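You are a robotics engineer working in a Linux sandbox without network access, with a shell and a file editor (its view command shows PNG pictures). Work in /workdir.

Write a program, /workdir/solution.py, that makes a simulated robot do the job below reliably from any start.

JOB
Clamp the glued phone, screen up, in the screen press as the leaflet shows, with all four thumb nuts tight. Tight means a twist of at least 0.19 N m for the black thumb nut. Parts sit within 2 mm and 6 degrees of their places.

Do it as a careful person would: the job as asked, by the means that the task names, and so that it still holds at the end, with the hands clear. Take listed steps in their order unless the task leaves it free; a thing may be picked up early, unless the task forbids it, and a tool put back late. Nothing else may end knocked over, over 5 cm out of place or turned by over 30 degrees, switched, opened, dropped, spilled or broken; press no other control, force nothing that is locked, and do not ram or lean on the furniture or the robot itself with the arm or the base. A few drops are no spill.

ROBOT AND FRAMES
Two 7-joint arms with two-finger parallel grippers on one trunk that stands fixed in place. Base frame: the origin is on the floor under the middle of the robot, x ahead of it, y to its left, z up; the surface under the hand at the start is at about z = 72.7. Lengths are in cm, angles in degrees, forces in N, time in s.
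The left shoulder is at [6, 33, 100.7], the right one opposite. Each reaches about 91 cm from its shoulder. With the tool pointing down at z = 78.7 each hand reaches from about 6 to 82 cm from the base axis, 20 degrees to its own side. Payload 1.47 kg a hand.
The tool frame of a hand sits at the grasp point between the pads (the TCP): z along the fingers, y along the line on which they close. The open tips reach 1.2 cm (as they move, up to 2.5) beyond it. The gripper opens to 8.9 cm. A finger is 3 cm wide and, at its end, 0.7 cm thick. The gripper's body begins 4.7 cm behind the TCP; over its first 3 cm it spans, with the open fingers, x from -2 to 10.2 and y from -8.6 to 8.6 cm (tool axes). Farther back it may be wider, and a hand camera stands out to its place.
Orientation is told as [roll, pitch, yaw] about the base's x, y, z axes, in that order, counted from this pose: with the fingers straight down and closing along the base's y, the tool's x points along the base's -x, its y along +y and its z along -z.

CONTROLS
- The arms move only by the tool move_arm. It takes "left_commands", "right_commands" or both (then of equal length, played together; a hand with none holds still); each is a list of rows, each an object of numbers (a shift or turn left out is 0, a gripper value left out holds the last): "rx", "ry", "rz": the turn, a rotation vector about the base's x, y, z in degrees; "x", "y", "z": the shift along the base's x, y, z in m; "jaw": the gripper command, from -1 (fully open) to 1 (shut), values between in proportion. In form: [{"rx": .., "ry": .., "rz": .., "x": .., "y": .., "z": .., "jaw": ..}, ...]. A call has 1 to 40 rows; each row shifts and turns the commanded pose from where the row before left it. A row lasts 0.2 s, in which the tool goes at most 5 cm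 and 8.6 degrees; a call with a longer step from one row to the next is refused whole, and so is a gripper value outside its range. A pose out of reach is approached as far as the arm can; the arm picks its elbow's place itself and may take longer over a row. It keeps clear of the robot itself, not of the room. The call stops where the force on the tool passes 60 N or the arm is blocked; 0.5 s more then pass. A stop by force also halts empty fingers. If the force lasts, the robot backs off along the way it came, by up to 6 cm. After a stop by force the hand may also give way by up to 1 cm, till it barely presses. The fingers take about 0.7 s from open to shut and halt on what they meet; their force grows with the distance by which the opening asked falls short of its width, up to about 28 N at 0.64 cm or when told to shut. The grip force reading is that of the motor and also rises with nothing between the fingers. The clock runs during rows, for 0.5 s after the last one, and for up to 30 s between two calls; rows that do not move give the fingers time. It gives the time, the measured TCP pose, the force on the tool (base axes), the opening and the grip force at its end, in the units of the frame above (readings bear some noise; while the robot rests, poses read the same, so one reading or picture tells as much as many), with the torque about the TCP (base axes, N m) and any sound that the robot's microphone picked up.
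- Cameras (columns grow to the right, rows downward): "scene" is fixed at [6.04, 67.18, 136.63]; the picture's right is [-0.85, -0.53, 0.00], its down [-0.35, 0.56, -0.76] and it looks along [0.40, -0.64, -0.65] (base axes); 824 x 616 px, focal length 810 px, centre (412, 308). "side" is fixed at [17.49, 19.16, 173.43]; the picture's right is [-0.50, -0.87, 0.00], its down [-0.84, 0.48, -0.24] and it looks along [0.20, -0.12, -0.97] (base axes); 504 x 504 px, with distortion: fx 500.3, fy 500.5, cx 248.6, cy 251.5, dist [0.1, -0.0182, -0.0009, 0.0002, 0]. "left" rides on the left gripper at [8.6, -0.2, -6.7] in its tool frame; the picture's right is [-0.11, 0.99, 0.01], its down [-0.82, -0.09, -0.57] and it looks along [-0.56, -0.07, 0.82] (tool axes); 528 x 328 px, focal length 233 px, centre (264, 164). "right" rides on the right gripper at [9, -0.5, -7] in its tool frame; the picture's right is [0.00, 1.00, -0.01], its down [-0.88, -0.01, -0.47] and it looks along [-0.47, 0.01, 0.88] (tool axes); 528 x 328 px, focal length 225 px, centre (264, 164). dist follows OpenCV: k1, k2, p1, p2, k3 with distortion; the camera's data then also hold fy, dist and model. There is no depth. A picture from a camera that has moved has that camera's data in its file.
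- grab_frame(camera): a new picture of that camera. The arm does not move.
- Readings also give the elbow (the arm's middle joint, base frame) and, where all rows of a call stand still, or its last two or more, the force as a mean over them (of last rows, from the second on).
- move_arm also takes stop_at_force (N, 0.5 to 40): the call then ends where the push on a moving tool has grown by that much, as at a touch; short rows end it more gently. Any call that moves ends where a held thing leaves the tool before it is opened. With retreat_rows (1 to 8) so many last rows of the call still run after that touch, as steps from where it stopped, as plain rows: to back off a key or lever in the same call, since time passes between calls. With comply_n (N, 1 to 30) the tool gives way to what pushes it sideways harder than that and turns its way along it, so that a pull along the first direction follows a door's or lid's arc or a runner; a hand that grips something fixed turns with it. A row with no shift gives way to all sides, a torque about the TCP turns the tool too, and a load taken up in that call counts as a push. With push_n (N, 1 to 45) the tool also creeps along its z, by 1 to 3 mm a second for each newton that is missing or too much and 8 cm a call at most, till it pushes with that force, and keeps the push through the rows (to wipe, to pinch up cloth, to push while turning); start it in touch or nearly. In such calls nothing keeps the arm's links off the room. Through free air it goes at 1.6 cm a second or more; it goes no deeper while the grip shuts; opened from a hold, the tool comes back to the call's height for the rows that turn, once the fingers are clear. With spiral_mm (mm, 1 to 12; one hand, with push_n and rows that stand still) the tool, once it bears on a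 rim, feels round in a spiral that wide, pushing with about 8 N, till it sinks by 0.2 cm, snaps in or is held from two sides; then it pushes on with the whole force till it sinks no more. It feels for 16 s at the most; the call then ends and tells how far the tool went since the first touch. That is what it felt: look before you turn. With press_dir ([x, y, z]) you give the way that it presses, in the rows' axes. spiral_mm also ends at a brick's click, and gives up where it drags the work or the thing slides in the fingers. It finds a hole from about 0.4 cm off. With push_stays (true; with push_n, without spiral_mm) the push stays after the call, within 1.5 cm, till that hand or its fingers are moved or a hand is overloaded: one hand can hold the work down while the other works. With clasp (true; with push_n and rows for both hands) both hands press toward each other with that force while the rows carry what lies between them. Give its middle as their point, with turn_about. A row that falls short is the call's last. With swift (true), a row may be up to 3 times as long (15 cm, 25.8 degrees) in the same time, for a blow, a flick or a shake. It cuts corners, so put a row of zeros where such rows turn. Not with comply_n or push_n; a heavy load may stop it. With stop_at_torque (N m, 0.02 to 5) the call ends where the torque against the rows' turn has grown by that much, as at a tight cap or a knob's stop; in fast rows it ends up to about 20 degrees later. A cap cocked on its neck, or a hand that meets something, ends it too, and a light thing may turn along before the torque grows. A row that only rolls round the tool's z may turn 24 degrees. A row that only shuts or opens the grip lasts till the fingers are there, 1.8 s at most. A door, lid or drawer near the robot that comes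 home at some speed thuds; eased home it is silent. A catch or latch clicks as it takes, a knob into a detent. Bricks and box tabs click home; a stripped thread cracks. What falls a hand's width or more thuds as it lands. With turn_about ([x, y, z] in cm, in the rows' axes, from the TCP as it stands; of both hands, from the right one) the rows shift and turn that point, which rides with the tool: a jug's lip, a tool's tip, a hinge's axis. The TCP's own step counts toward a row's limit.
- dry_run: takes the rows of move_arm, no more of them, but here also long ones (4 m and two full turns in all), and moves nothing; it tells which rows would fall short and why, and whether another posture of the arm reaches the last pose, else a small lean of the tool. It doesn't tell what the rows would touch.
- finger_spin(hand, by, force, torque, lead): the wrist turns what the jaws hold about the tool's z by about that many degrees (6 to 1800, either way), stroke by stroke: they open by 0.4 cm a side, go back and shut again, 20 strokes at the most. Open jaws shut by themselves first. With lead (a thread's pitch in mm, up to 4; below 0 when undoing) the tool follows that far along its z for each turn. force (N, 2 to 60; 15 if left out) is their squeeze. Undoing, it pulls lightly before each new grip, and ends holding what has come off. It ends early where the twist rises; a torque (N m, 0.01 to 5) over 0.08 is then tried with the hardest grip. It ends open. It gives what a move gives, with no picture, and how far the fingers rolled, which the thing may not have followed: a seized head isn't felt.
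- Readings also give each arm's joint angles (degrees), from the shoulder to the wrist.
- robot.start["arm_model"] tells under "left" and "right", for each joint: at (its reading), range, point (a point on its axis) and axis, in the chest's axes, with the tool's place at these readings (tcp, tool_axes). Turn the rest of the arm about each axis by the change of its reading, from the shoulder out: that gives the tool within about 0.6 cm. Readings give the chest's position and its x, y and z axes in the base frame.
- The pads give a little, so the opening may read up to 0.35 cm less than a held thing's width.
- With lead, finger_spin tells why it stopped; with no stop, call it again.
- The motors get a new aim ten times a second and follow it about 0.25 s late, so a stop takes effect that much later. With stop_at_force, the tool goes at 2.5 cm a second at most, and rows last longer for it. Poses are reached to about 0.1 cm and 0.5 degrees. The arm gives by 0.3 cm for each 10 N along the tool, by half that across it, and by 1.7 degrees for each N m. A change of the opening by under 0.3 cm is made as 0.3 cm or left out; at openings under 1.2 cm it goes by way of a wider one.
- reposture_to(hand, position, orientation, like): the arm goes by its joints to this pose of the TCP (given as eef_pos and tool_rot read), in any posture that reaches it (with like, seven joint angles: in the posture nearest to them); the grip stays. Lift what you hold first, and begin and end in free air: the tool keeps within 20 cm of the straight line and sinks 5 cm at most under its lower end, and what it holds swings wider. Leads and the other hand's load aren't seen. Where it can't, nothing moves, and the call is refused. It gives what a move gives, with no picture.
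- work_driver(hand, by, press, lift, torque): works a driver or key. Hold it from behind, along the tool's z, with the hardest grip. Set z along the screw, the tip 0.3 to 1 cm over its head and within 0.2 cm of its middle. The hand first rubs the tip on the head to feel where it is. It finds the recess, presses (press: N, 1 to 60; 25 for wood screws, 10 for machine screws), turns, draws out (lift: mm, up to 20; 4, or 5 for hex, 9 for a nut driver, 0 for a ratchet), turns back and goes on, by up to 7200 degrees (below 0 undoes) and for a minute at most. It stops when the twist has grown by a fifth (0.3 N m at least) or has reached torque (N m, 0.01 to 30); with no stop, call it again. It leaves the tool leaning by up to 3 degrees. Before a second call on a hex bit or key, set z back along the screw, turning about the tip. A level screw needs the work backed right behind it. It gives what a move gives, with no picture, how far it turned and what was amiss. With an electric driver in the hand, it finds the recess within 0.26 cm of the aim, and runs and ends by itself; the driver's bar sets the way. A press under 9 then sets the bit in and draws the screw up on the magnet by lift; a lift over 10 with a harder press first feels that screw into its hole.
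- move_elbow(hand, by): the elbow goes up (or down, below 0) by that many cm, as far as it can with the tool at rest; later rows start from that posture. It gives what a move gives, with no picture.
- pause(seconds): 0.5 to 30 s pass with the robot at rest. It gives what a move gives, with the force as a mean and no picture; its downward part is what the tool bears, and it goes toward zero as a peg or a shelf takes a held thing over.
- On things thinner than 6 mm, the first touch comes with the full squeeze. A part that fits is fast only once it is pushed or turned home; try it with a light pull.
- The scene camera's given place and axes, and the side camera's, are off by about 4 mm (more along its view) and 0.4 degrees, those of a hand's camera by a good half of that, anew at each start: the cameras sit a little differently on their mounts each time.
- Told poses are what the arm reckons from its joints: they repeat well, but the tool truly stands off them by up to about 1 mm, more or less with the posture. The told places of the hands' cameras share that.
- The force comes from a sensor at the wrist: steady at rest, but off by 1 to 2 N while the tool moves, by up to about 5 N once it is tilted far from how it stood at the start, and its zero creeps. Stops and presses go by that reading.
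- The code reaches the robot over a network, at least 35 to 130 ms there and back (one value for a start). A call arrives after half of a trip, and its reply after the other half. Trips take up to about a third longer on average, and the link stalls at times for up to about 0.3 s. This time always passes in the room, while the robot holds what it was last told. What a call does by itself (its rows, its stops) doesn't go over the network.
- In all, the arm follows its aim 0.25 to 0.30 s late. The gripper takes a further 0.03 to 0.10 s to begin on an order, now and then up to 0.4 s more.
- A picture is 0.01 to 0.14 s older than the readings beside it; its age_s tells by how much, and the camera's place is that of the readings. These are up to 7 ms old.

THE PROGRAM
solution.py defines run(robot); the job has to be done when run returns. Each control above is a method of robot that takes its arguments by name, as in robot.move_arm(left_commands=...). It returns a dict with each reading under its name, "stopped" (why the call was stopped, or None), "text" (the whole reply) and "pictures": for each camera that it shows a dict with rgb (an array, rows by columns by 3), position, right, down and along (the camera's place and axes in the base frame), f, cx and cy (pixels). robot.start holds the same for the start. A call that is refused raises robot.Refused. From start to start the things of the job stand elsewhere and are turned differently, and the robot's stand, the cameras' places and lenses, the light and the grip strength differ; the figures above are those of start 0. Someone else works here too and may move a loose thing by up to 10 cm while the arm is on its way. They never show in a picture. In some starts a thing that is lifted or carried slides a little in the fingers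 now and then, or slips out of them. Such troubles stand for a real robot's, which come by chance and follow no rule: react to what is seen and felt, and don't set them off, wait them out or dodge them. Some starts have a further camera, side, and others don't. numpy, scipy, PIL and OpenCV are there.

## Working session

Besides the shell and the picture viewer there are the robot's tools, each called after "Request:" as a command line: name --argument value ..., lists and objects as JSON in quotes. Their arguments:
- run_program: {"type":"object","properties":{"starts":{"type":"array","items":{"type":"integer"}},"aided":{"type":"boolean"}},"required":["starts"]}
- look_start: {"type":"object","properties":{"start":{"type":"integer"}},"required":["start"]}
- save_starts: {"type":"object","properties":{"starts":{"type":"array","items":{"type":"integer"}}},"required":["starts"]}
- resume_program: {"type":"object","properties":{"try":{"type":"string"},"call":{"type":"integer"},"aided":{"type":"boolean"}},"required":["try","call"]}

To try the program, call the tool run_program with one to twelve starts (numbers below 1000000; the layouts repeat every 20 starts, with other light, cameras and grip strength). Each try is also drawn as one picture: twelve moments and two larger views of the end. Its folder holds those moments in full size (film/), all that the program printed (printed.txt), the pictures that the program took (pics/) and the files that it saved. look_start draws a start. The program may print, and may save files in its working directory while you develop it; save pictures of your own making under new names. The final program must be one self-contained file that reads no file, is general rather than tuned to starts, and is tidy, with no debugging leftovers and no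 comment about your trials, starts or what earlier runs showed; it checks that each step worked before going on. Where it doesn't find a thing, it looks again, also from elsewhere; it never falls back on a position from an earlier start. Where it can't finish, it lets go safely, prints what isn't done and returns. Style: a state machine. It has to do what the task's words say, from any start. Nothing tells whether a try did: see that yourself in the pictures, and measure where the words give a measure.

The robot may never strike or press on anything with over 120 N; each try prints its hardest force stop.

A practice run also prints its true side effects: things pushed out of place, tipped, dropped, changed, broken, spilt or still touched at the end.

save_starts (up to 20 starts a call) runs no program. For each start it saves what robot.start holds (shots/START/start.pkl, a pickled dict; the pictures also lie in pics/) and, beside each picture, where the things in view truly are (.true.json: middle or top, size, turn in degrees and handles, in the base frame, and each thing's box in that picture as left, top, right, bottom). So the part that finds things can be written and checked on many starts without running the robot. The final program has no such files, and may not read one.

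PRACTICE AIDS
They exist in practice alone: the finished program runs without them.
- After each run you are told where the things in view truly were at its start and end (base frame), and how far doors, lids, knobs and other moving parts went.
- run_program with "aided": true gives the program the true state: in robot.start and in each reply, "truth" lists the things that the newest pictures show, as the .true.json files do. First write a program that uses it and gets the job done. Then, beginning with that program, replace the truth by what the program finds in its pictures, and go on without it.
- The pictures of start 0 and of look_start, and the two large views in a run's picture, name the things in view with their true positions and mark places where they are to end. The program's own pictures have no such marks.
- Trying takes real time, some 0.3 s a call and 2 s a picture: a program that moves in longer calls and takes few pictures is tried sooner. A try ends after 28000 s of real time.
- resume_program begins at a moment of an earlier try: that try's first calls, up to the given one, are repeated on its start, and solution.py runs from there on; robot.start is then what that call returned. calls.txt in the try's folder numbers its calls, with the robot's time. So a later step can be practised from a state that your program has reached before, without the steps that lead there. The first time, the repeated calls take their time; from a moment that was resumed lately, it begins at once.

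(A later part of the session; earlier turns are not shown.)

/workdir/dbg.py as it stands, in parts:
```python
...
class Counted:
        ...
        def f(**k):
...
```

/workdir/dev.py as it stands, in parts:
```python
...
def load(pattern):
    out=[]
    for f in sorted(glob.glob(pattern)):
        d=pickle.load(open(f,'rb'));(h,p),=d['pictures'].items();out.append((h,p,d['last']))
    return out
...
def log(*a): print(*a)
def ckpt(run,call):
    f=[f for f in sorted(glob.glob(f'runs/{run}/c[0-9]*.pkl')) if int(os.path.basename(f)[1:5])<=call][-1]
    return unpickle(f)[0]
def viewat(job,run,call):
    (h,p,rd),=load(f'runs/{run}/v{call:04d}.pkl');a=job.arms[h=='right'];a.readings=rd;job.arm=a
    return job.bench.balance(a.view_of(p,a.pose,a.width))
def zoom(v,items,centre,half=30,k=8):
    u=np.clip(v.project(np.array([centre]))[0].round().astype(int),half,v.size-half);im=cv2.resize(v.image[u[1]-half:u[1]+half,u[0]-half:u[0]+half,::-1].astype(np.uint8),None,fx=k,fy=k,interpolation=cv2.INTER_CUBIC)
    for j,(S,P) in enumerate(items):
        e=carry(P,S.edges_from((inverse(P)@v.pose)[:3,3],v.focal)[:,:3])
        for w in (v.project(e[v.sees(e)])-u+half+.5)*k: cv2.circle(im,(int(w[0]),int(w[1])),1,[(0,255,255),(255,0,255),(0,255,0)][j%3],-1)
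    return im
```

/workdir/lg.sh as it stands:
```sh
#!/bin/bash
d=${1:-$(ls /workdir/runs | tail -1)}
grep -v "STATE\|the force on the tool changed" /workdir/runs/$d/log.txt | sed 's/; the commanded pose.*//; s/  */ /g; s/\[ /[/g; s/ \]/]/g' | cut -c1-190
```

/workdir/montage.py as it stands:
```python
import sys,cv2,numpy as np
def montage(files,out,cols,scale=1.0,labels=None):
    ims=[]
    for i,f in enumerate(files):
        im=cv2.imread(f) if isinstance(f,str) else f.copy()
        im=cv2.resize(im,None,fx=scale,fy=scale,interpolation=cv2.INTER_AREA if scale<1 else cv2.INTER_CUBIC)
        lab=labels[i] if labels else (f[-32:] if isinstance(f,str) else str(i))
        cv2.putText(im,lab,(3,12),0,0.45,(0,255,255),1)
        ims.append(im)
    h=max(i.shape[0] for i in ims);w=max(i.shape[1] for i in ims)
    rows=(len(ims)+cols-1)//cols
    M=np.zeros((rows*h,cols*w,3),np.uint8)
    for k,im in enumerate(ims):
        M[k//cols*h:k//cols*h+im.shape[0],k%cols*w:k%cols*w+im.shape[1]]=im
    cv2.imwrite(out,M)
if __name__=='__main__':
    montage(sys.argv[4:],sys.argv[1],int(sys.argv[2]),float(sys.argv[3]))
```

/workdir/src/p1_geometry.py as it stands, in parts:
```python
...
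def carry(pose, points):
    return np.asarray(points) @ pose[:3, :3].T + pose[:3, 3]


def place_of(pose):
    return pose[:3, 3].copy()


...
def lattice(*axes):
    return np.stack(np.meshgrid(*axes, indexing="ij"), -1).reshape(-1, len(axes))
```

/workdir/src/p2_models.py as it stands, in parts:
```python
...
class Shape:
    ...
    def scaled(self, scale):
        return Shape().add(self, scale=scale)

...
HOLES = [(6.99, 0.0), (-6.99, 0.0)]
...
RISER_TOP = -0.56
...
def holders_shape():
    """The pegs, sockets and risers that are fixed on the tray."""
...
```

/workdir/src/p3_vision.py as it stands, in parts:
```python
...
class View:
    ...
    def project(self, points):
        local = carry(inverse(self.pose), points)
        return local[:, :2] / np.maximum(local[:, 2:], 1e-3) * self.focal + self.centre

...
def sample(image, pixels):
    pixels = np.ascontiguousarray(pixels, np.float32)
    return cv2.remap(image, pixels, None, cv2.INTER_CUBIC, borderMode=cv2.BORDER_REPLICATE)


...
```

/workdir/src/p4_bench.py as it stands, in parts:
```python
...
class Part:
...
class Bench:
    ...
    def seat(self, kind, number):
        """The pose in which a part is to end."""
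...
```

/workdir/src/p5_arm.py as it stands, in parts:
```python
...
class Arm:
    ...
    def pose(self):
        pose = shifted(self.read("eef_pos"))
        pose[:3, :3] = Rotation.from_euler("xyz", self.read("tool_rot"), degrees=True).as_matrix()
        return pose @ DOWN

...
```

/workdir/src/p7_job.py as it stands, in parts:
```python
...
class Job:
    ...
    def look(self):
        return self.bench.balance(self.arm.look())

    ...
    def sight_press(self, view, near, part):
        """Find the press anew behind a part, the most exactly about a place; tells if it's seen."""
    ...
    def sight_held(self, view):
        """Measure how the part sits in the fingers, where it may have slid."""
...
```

View /workdir/tmp/m.png

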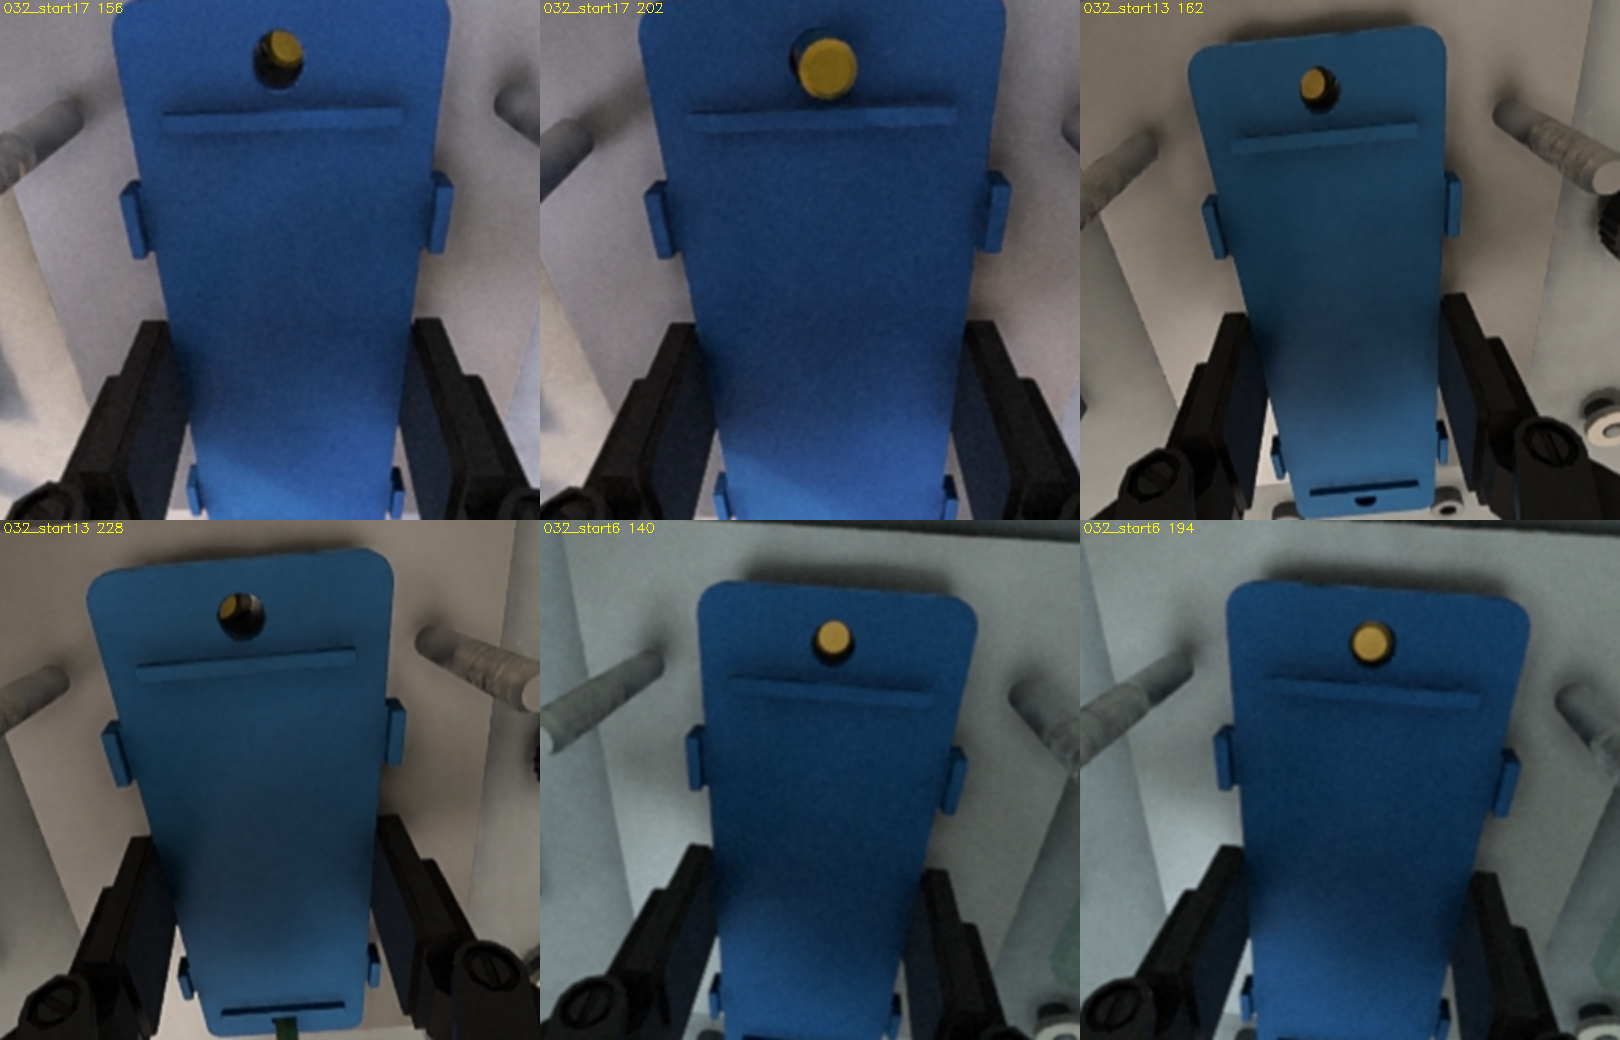

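```bash
cd /workdir && ls runs/032_start17 | grep -v pkl; cat > t16.py <<'E'
from dev import *
ims=[];L=[]
for r,cs in (('032_start17',(138,156)),('032_start13',(155,162,265)),('032_start6',(137,140,203))):
  for c in cs:
    job=ckpt(r,c-1);v=viewat(job,r,c);B=job.bench;a=job.arm
    print(r,c)
    job.sight_held(v);job.sight_held(v);P=a.pose@job.held
    job.sight_press(v,B.base,Part('mould',P))
    S=B.shapes['mould'].scaled([1,a.width/(5.6*B.scale),1])
    D=[(B.shapes['dowel'],B.seat('dowel',n)) for n in (0,1)]
    for n in (0,1):
        ims.append(zoom(v,[(S,P),D[n]],carry(P,[HOLES[n][0]*B.scale,0,.4]),50,4));L.append(f'{r} {c}')
        print('  hole-dowel',carry(P,[HOLES[n][0]*B.scale,0,0])-carry(D[n][1],[0,0,2.62*B.scale]))
montage(ims,'tmp/m.png',4,1.0,L)
E
python t16.py
```

```text
calls.txt
film
film.png
log.txt
pics
printed.txt
solution.py
032_start17 138
held [-0.02 -0.01 -0.03] [-0.04 -0.23 -0.05] 0.8346542062106965 [-0.02 -0.01 -0.03] [-0.06 -0.23 -0.05] 0.8331714961663006
held [ 0. -0. -0.] [-0.02 -0.    0.  ] 0.8338079905821887 [ 0.01  0.   -0.01] [-0.02 -0.   -0.  ] 0.8347271812632453
press [0.01 0.08 0.  ] [-0.02 -0.1   0.29] 0.8986993791501144 777
  hole-dowel [ 0.03 -0.07  0.73]
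  hole-dowel [0.04 0.04 0.79]
032_start17 156
held [-0.02  0.01 -0.04] [ 0.04 -0.25 -0.12] 0.8205065474832272 [-0.    0.01 -0.06] [ 0.05 -0.25 -0.12] 0.8203425877224417
held [ 0.01  0.   -0.01] [ 0.05 -0.    0.01] 0.81848046496235 [ 0.02  0.   -0.02] [ 0.02 -0.   -0.  ] 0.8251473939175191
press [0.02 0.07 0.  ] [-0.   -0.13  0.3 ] 0.9028143408938605 791
  hole-dowel [-0.01 -0.02  0.06]
  hole-dowel [-0.01 -0.02  0.07]
032_start13 155
held [0.06 0.   0.03] [ 0.26 -0.27 -0.14] 0.8812278109403033 [ 0.09  0.   -0.01] [ 0.32 -0.28 -0.14] 0.880367141671924
held [ 0.01  0.   -0.01] [ 0.11 -0.01 -0.  ] 0.8805033349576655 [ 0.03  0.   -0.04] [ 0.15 -0.01 -0.  ] 0.8793185872477288
press [ 0.04 -0.05  0.  ] [-0.04  0.07 -0.28] 0.9684502866864325 779
  hole-dowel [0.02 0.02 0.94]
  hole-dowel [ 0.01 -0.05  0.81]
032_start13 162
held [ 0.03  0.02 -0.01] [ 0.22 -0.27 -0.14] 0.8656648026363674 [ 0.08  0.02 -0.06] [ 0.26 -0.28 -0.15] 0.8654331070470014
held [ 0.02  0.   -0.02] [ 0.1  -0.01 -0.  ] 0.8648116167669613 [ 0.05  0.   -0.06] [ 0.1  -0.01 -0.01] 0.8673548396367694
press [ 0.04 -0.05  0.  ] [-0.05 -0.07 -0.31] 0.9527007073610811 829
  hole-dowel [-0.02 -0.04  0.03]
  hole-dowel [-0.02 -0.07  0.  ]
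032_start13 265
held [ 0.06 -0.    0.01] [-0.29 -0.08 -0.29] 0.7814821576252114 [ 0.12 -0.   -0.04] [-0.36 -0.08 -0.3 ] 0.7769310849010853
held [ 0.02  0.   -0.02] [-0.15  0.   -0.01] 0.7744366147113341 [ 0.05 -0.   -0.06] [-0.2   0.   -0.01] 0.775362126876975
press [0.   0.03 0.  ] [-0.3  -0.01  0.21] 0.9331338255113399 800
  hole-dowel [0.06 0.04 0.77]
  hole-dowel [0.05 0.01 0.74]
032_start6 137
held [-0.01  0.01 -0.02] [ 0.05 -0.25 -0.08] 0.8145746923689274 [ 0.01  0.01 -0.04] [ 0.06 -0.26 -0.08] 0.8159188885479606
held [ 0.01  0.   -0.  ] [ 0.01 -0.01 -0.  ] 0.8154710499242813 [ 0.02  0.   -0.02] [ 0.01 -0.   -0.01] 0.8164427457658034
press [ 0.08 -0.08  0.  ] [-0.13  0.14 -0.  ] 0.9161290612275389 816
  hole-dowel [-0.03 -0.01  0.84]
  hole-dowel [-0.03 -0.    0.8 ]
032_start6 140
held [-0.    0.01 -0.  ] [ 0.06 -0.71 -0.12] 0.7863102223099757 [-0.    0.01 -0.  ] [ 0.05 -0.72 -0.12] 0.7883148887977611
held [ 0.  0. -0.] [ 0.01 -0.02 -0.  ] 0.78622998019154 [ 0. -0. -0.] [ 0.02 -0.02  0.  ] 0.7910912746294866
press [ 0.08 -0.09  0.  ] [-0.12  0.17  0.01] 0.9208120726402691 847
  hole-dowel [0.03 0.01 0.05]
  hole-dowel [ 0.03 -0.02  0.11]
032_start6 203
held [-0.02 -0.01 -0.04] [-0.14 -0.85 -0.1 ] 0.7855917614182228 [ 0.   -0.01 -0.06] [-0.16 -0.87 -0.1 ] 0.7930364340934692
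held [ 0.01  0.   -0.01] [-0.06 -0.02 -0.  ] 0.7939595860721157 [ 0.03  0.   -0.03] [-0.05 -0.01 -0.  ] 0.7931152325662664
press [0.01 0.   0.  ] [-0.1   0.11 -0.01] 0.9069292367934265 844
  hole-dowel [-0.08  0.11  0.1 ]
  hole-dowel [-0.08  0.07  0.11]
```

View /workdir/tmp/m.png

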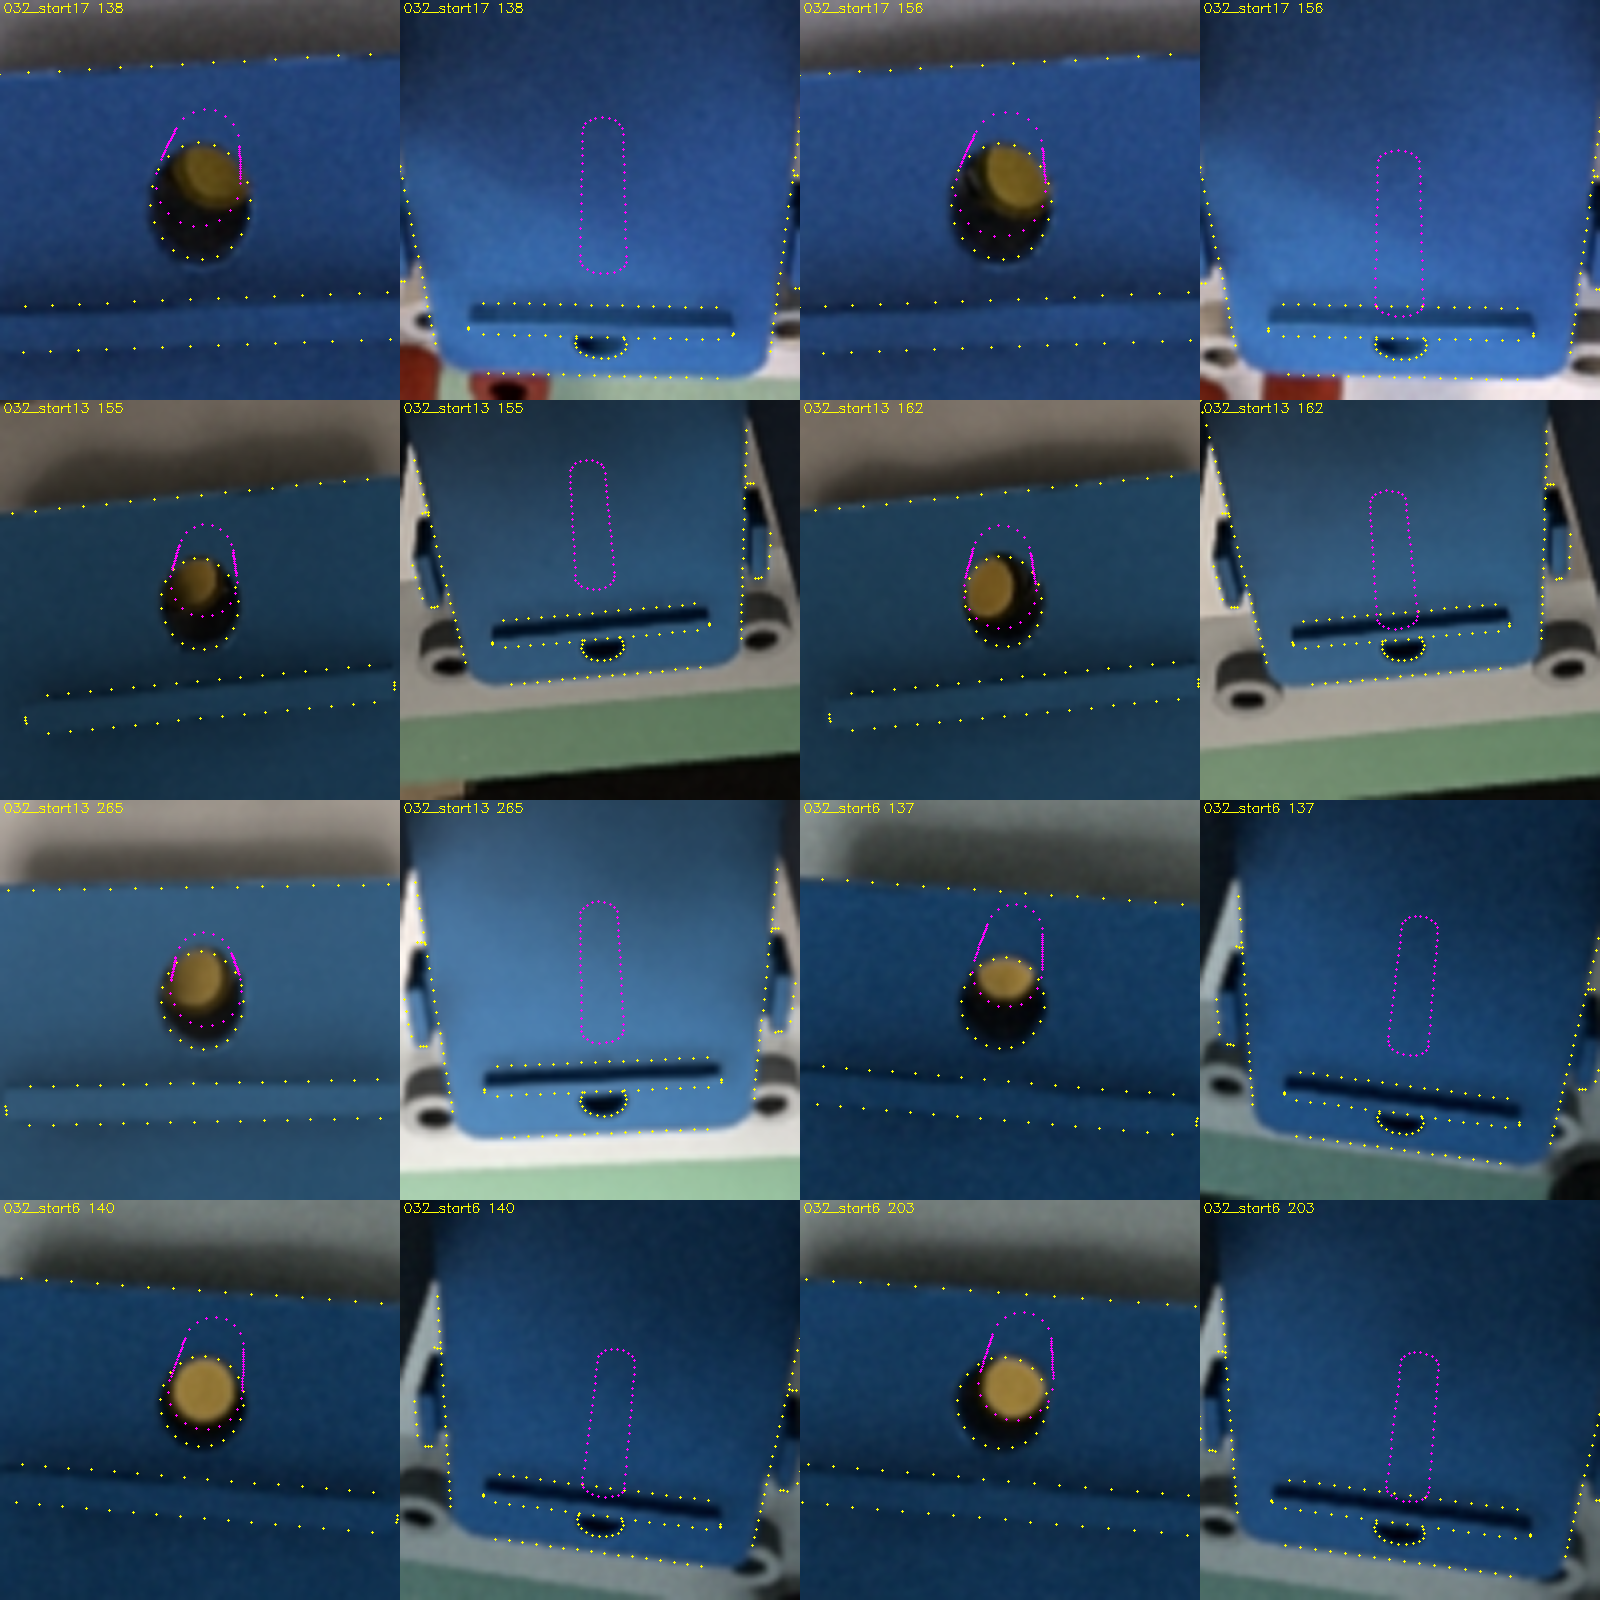

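```bash
cd /workdir && for s in 13 17 6 2 3; do echo == $s; ./lg.sh 032_start$s | sed -n '/MOVE dowel/,/MOVE mould/p' | grep "MOVE dowel\|entry\|spiral\|touch\|SETBACK\|SLID" | sed 's/depth//; s/MOVE dowel//' | cut -c1-110 ; done; cat > t16.py <<'E'
from dev import *
ims=[];L=[]
for r in ('032_start17','032_start13','032_start6','032_start2'):
  c0=int([l for l in open(f'runs/{r}/log.txt') if 'MOVE mould' in l][0].split(']')[0][1:])
  for c in [int(f[-8:-4]) for f in sorted(glob.glob(f'runs/{r}/v*.pkl')) if c0<int(f[-8:-4])][:2]:
    job=ckpt(r,c-1);v=viewat(job,r,c);B=job.bench;a=job.arm
    job.sight_press(v,B.base,job.move.part)
    D=[(B.shapes['dowel'],B.seat('dowel',n)) for n in (0,1)]
    for n in (0,1):
        ims.append(zoom(v,[D[n]],carry(D[n][1],[0,0,1.8]),25,8));L.append(f'{r} {c}')
montage(ims,'tmp/m.png',4,1.0,L)
E
python t16.py >/dev/null
```

```text
== 13
[50]  right 0.069 relays 0 [38.69 -8.86 75.5] yaw/lean [187. 0. 232. 0.] seat 1
[65] entry [-0.02 0.02 0.81] [0.08 -0.06 -0.]  0.901 [-0.5 -0.5 3.2] 125.6
[67] spiral [-0.03 0.01 0.34] [2.12 -1.51 0.]  0.901 [0.4 0.6 0.3] 134.8
[73] touch right [-0.04 0.01 0.32] -140.0 0.0
[78] touch right [0.01 0.03 0.05] -140.0 0.0
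[79]  right 0.295 relays 0 [34.78 -41.8 74.74] yaw/lean [157. 0. 233. 0.] seat 0
[100] entry [0.01 0.04 0.85] [-0.02 0.14 0.]  0.901 [-0.9 -0.5 2.7] 199.9
[102] spiral [-0.01 0.07 0.37] [-0.69 0.41 0.3]  0.901 [0.6 0.4 0.8] 212.3
[108] touch right [0.03 -0.01 0.35] -160.0 0.0
[113] touch right [0.01 0.05 0.05] -160.0 0.0
== 17
[50]  right 0.018 relays 0 [37.96 -19.64 75.4] yaw/lean [204. 0. 234. 0.] seat 1
[65] entry [0.05 0.05 0.88] [-0.01 -0.36 -0.]  0.917 [0.6 0.7 3.] 135.6
[67] spiral [0.12 0.16 0.53] [0.13 0.52 0.5]  0.917 [0.7 0.2 0.4] 144.7
[73] touch right [-0.06 0.01 0.59] -140.0 0.0
[78] touch right [0.04 0.02 0.1] -140.0 0.0
[83] touch right [0.08 0.09 0.1] -140.0 0.0
[88] touch right [0.08 -0. 0.1] -140.0 0.0
[90]  left 0.066 relays 0 [50.6 18.5 75.4] yaw/lean [159. 0. 114. 0.] seat 0
[111] entry [0.03 0.01 0.78] [0.19 0.31 0.]  0.917 [-1.9 0.9 3.3] 244.8
[113] spiral [-0.06 -0.03 0.51] [-1.39 -2.27 0.03]  0.917 [-0.2 -0.4 0.3] 256.2
[119] touch left [0.12 0. 0.56] -220.0 0.0
[124] touch left [0.04 -0.01 0.06] -220.0 0.0
== 6
[50]  right 0.059 relays 0 [57.02 -35.71 75.08] yaw/lean [178. 0. 238. 0.] seat 1
[72] entry [-0. 0.02 0.76] [-0.05 -0.09 -0.]  0.912 [0.2 -1.7 3.1] 147.7
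[74] spiral [-0.08 -0.33 0.1] [-0.59 0.95 -0.]  0.912 [1.3 -0.2 -0.6] 161.9
[80] touch right [0.05 -0.01 0.11] -160.0 0.0
[85] touch right [0.06 -0. 0.13] -160.0 0.0
[90] touch right [0.01 -0. 0.13] -160.0 0.0
[95] touch right [0.07 0.06 0.1] -160.0 0.0
[96]  right 0.616 relays 0 [42.41 10.3 75.08] yaw/lean [223. 0. 238. 0.] seat 0
[115] entry [0.06 0.04 0.73] [-0.02 -0.22 0.]  0.912 [-1.1 -0.7 2.8] 255.4
[117] spiral [0.08 0.02 0.06] [-0.32 -0.51 0.2]  0.912 [-4.3 -2.6 7.9] 272.7
[123] touch right [-0.01 -0.04 0.06] -160.0 0.0
== 2
[51]  left 0.181 relays 0 [31.18 13.68 74.89] yaw/lean [149. 0. 119. 0.] seat 1
[64] SLID
[69] entry [0. 0.02 0.1] [-0.28 -0.21 -0.2]  0.881 [0.1 -0.4 2.2] 134.0
[75] touch left [0.01 0.03 -0.] -220.0 0.0
[75] SETBACK no dowel is to be seen 
[96]  left 0.058 relays 0 [43.07 41.52 74.14] yaw/lean [194. 0. 119. 0.] seat 0
[114] entry [0.05 -0.01 0.8] [0.1 -0.17 -0.]  0.881 [-1.4 0.9 3.7] 224.5
[116] spiral [-0.01 -0.02 0.18] [-0.42 -2.53 -0.06]  0.881 [0.2 0.1 0.8] 235.3
[122] touch left [0.07 0. 0.1] -200.0 0.0
[127] touch left [0.07 -0.03 0.05] -200.0 0.0
== 3
[50]  right 0.125 relays 0 [42.07 0.21 75.88] yaw/lean [224. 0. 254. 0.] seat 1
[65] entry [-0.03 0.01 0.14] [-0.03 -0.1 0.]  0.91 [0.5 -0.5 0.3] 126.1
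[71] touch right [0.14 -0.06 -0.06] -160.0 0.0
[73]  left 1.13 relays 0 [43.13 16.12 75.88] yaw/lean [89. 10. 149. 10.] seat 0
[90] entry [0.03 -0.04 0.62] [-0. -0. -0.]  0.91 [-1.1 0.6 3.2] 177.4
[96] touch left [0.04 0.03 0.5] -220.0 10.0
[101] touch left [-0. 0.02 -0.08] -220.0 10.0
```

View /workdir/tmp/m.png

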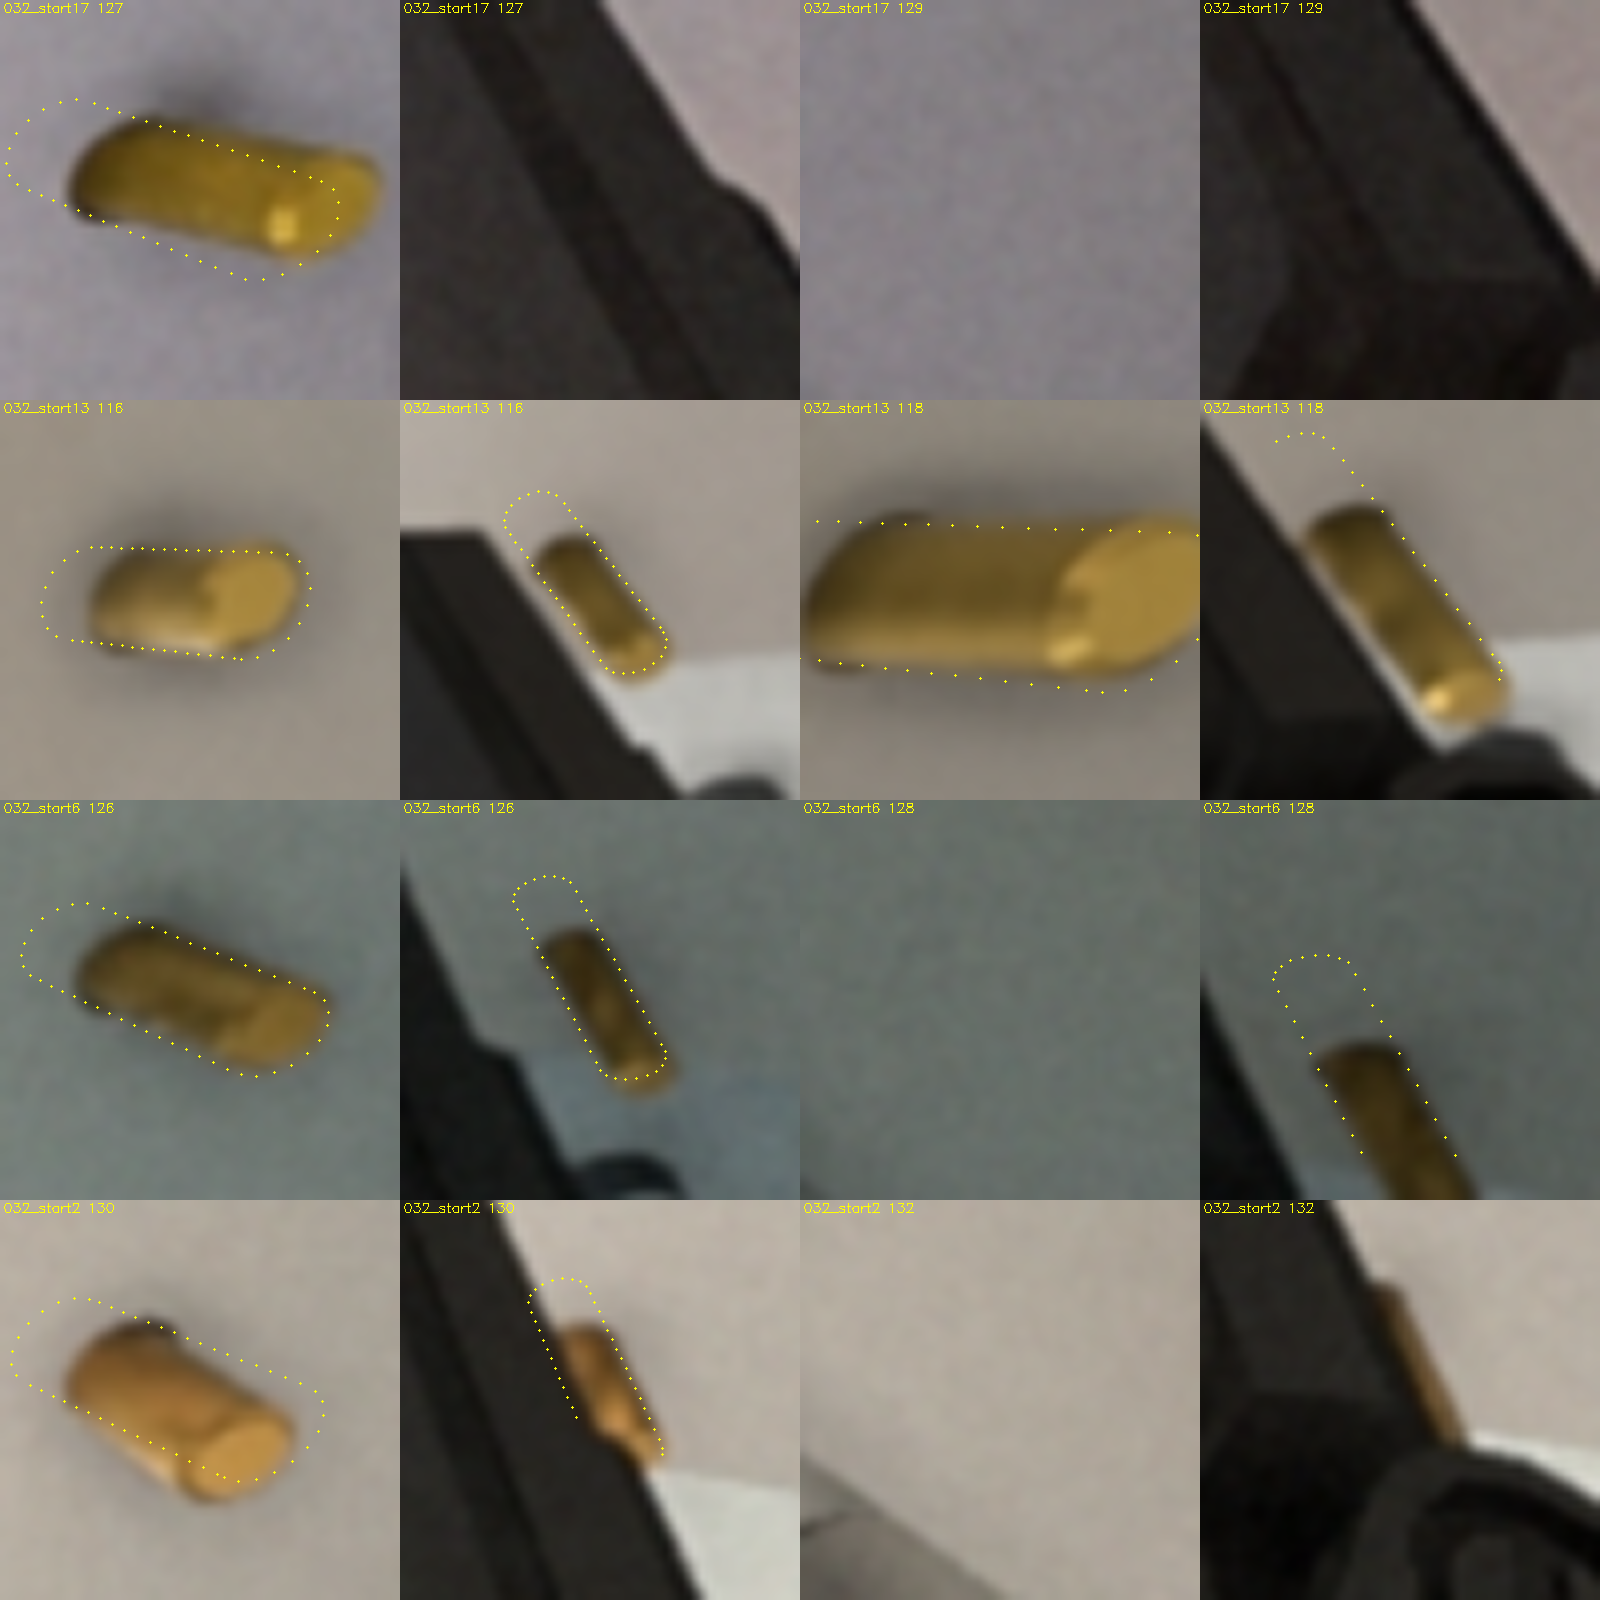

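```bash
cd /workdir && ./lg.sh 032_start1 | sed -n '/MOVE phone/,$p' | grep -v "stock [^p]\|stock pl\|stock pad\|again" | cut -c1-170 | head -24; echo; ./lg.sh 032_start8 | grep -v "stock [^d]\|again" | sed -n '/relays [12]/,$p' | cut -c1-170 | head -30; python - <<'E'
from dev import *
ims=[];L=[]
for r,a,b in (('032_start1',150,175),('032_start8',105,125)):
  for f in sorted(glob.glob(f'runs/{r}/v*.pkl')):
    if a<int(f[-8:-4])<=b: ims.append(load(f)[0][1]['rgb'][...,::-1]);L.append(f[5:])
montage(ims,'tmp/m.png',3,1.0,L)
E
```

```text
[150] MOVE phone left 11.476 relays 1 [71.88 17.16 75.7] yaw/lean [172. 0. 85. 0.] seat None
[152] seen [-0.17 -0.08 0.] 0.0 [0.97 0.77] [0. -0. 0.] 0.946
[154] seen [-0.02 0.01 0.] 0.0 [0.95 0.84] [0.04 -0. 0.] 0.864
[156] down [-0.04 0.01 0.01]
[157] grip 0.044 27.8 [0.1 -0.3 0.1]
[160] held [0. 0. -0.01] [0.19 0.12 0.04] 0.941 [0.01 0. -0.02] [0.22 0.13 0.05] 0.942
[163] held [0.02 -0.06 -0.] [-0. 0.09 -0.06] 0.944 [0.04 -0.06 -0.02] [-0.01 0.11 -0.06] 0.944
[165] put down [0.09 0.03 0.73]
[169] MOVE phone right 2.545 relays 0 [62.55 8.36 74.91] yaw/lean [265. 10. 175. 10.] seat 0
[171] seen [0.09 0.22 0.] 0.0 [1. 0.81] [-0. -0. 0.] 0.998
[173] seen [-0.01 -0.02 0.] 0.0 [0.98 0.82] [0. -0.02 0.] 0.906
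[175] down [0.19 -0.01 0.46]
[175] SETBACK something is in the way of the fingers at the phone 
[194] stock phone [62.78 8.56 74.91] t0 q0.83
[196] MOVE phone right 1.687 relays 0 [62.78 8.56 74.91] yaw/lean [265. 10. 175. 10.] seat 0
[198] seen [-0.14 0.02 0.] 0.0 [1. 0.8] [0. -0. 0.] 0.992
[200] seen [-0.01 -0.01 0.] 0.0 [0.97 0.82] [-0. -0.01 0.] 0.887
[202] down [0.13 -0.01 0.46]
[202] SETBACK something is in the way of the fingers at the phone 
[221] stock phone [62.75 8.52 74.91] t0 q0.81
[223] MOVE phone right 1.875 relays 0 [62.75 8.52 74.91] yaw/lean [265. 10. 175. 10.] seat 0
[225] seen [-0.11 0.07 0.] 0.0 [1. 0.79] [0. -0. 0.] 0.994
[227] seen [-0.02 -0.02 0.] 0.0 [0.97 0.82] [-0. -0.02 0.] 0.903
[229] down [0.12 0.01 0.42]

[83] MOVE dowel right 18.892 relays 1 [33.56 -51.52 73.96] yaw/lean [89. -28. 265. 62.] seat None
[85] seen [-0.19 -0.08 0.] 90.0 [0.69 0.83] [-0.01 0. 0.] 0.677
[87] seen [-0. -0.02 0.] 90.0 [0.42 0.31] [-0.02 -0.02 0.] 0.0
[87] SETBACK the dowel is not where it was seen 
[106] stock dowel [31.17 -60.44 73.96] t90 q0.86
[108] MOVE dowel right 17.734 relays 1 [31.17 -60.44 73.96] yaw/lean [83. -28. 265. 62.] seat None
[110] seen [-0.03 -0.03 0.] 90.0 [0.78 0.75] [-0. -0. 0.] 0.608
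[112] seen [-0.04 0.02 0.] 90.0 [0.62 0.85] [-0.02 0.01 0.] 0.755
[114] down [-0.06 -0.06 0.02]
[115] grip 0.032 27.4 [-0.8 0.1 0.7]
[119] held [-0.03 -0. -0.02] [0.04 0.24 0.07] 0.84 [-0.11 -0.01 0.02] [0.02 1.6 -0.02] 0.903
[120] short [50.15 -49.15 85.51] [50.43 -47.98 85.11] [-42.01 12.76 -2.97] [153.1 -41.8 -139.1 110.2 -77.7 108.5 -26.]
[124] put down [0. 0.01 -0.01]
[143] stock dowel [31.16 -60.3 73.96] t90 q0.82
[145] MOVE dowel right 17.732 relays 1 [31.16 -60.3 73.96] yaw/lean [85. -28. 265. 62.] seat None
[147] seen [-0.15 -0.04 0.] 90.0 [0.63 0.83] [-0. -0. 0.] 0.692
[149] seen [0.09 0.01 0.] 90.0 [0.59 0.82] [0.03 0. 0.] 0.564
[151] down [-0.01 -0.02 0.02]
[152] grip -0.008 27.5 [-0.7 0.1 1.]
[156] held [-0.01 0.04 -0.01] [-0.02 0.18 0.09] 0.874 [-0.11 0.04 0.08] [-0.08 0.84 0.07] 0.883
[157] short [50.35 -49.22 85.45] [50.63 -48.05 85.07] [-42.79 16.36 -4.15] [150.5 -44.4 -135.8 106.9 -77. 111.1 -25.8]
[161] put down [0.04 -0.01 0.02]
```

View /workdir/tmp/m.png

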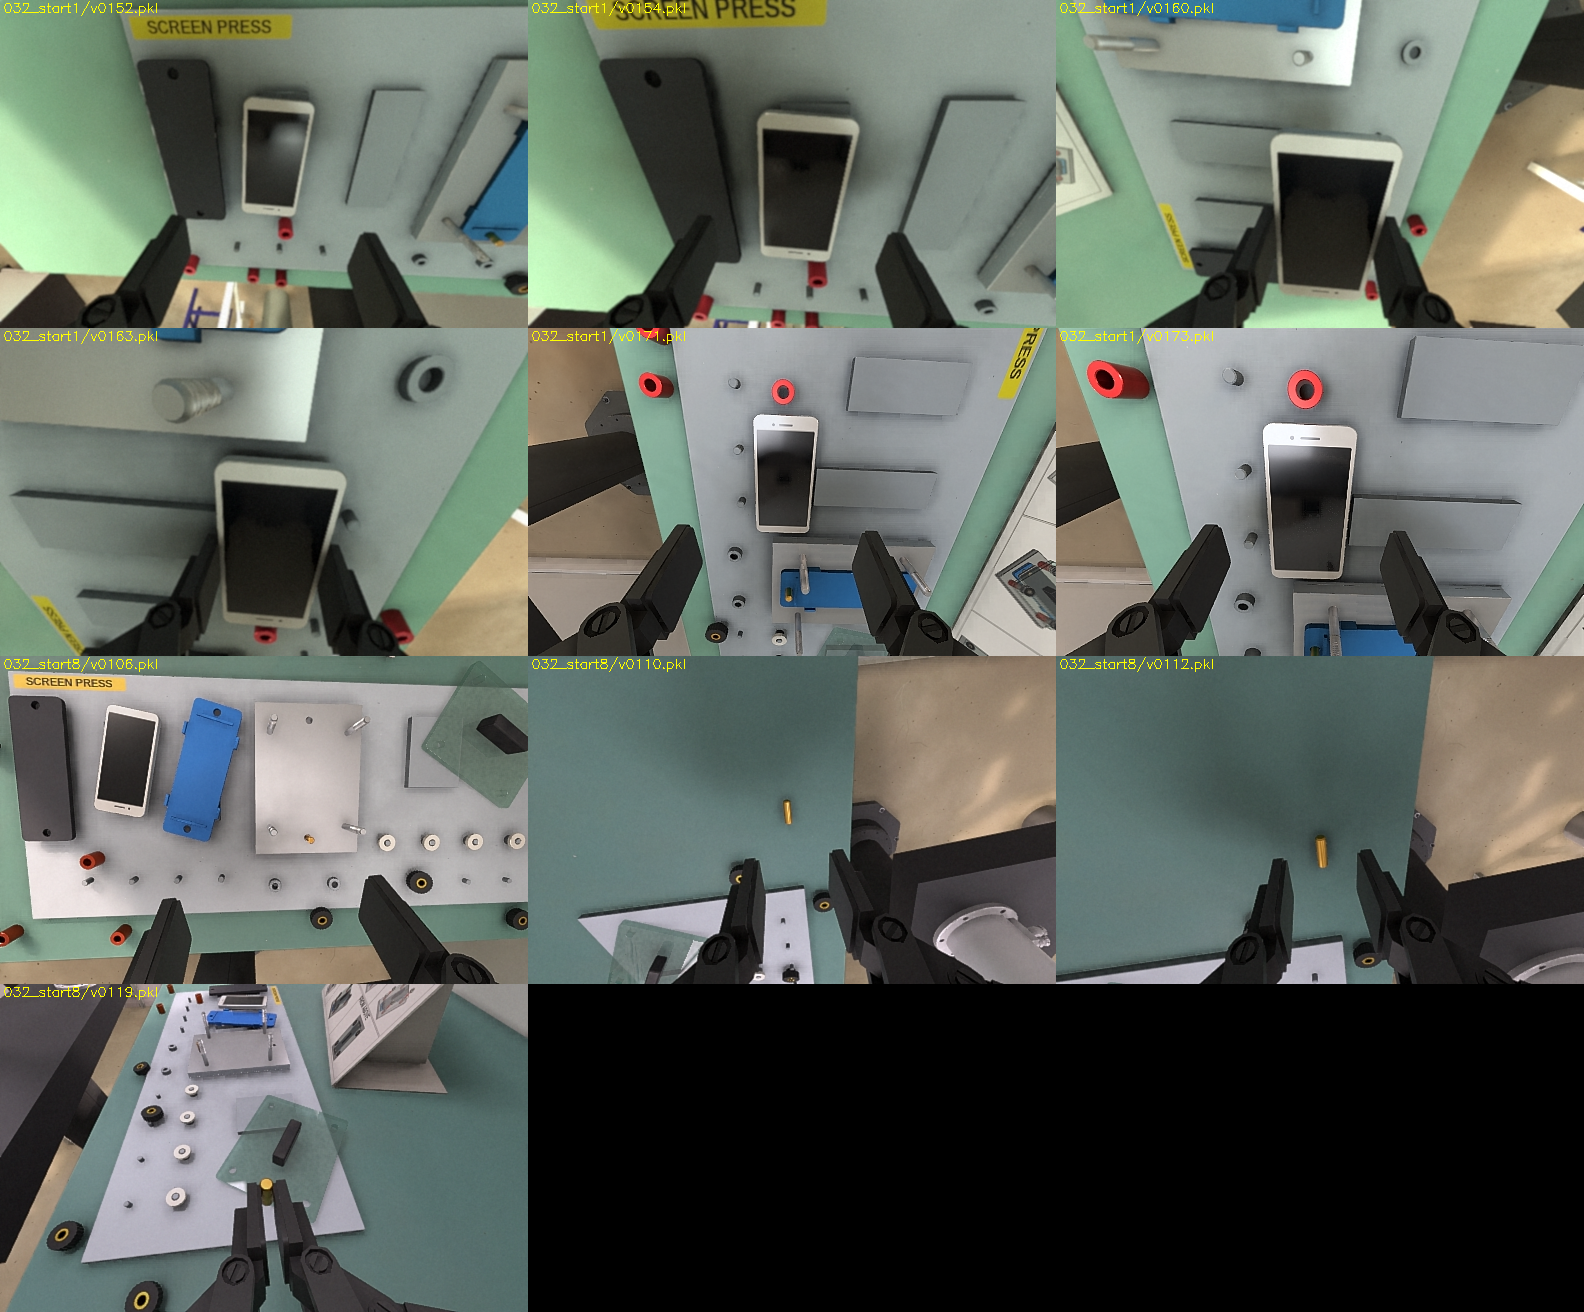

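```bash
cd /workdir && cat > t17.py <<'E'
from dev import *
ims=[];L=[]
def ortho(B,V,z,xs,ys):
    g=carry(B.kit,lattice(xs,ys,[z])*B.scale).reshape(len(xs),len(ys),3)
    tot=np.zeros(g.shape,np.float32);W=np.zeros(g.shape[:2],np.float32)
    for v in V:
        px=v.project(g.reshape(-1,3)).reshape(*g.shape[:2],2).clip(-9,9999);look=place_of(v.pose)-g
        w=(sample(v.clear,px)>.9)*(look[...,2]/np.linalg.norm(look,axis=2))**30
        tot+=w[...,None]*sample(v.image,px);W+=w
    return np.ascontiguousarray((tot/np.maximum(W,1e-30)[...,None]).clip(0,255).astype(np.uint8)[...,::-1])
if __name__=='__main__':
  xs,ys=np.arange(14,-19,-.1),np.arange(36,-36,-.1)
  for r,a,b in (('032_start3',273,292),('032_start1',175,194),('032_start9',237,256),('032_start13',389,408),('032_start2',272,291),('032_start6',436,456)):
    job=ckpt(r,a);B=job.bench
    V=[viewat(job,r,int(f[-8:-4])) for f in sorted(glob.glob(f'runs/{r}/v*.pkl')) if a<int(f[-8:-4])<=b]
    im=ortho(B,V,RISER_TOP,xs,ys)
    for p in holders_shape().cloud: cv2.circle(im,(int((36-p[1])*10),int((14-p[0])*10)),0,(0,255,255),-1)
    ims.append(im);L.append(r)
  montage(ims,'tmp/m.png',2,1.0,L)
E
python t17.py
```

```text
(no output)
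```

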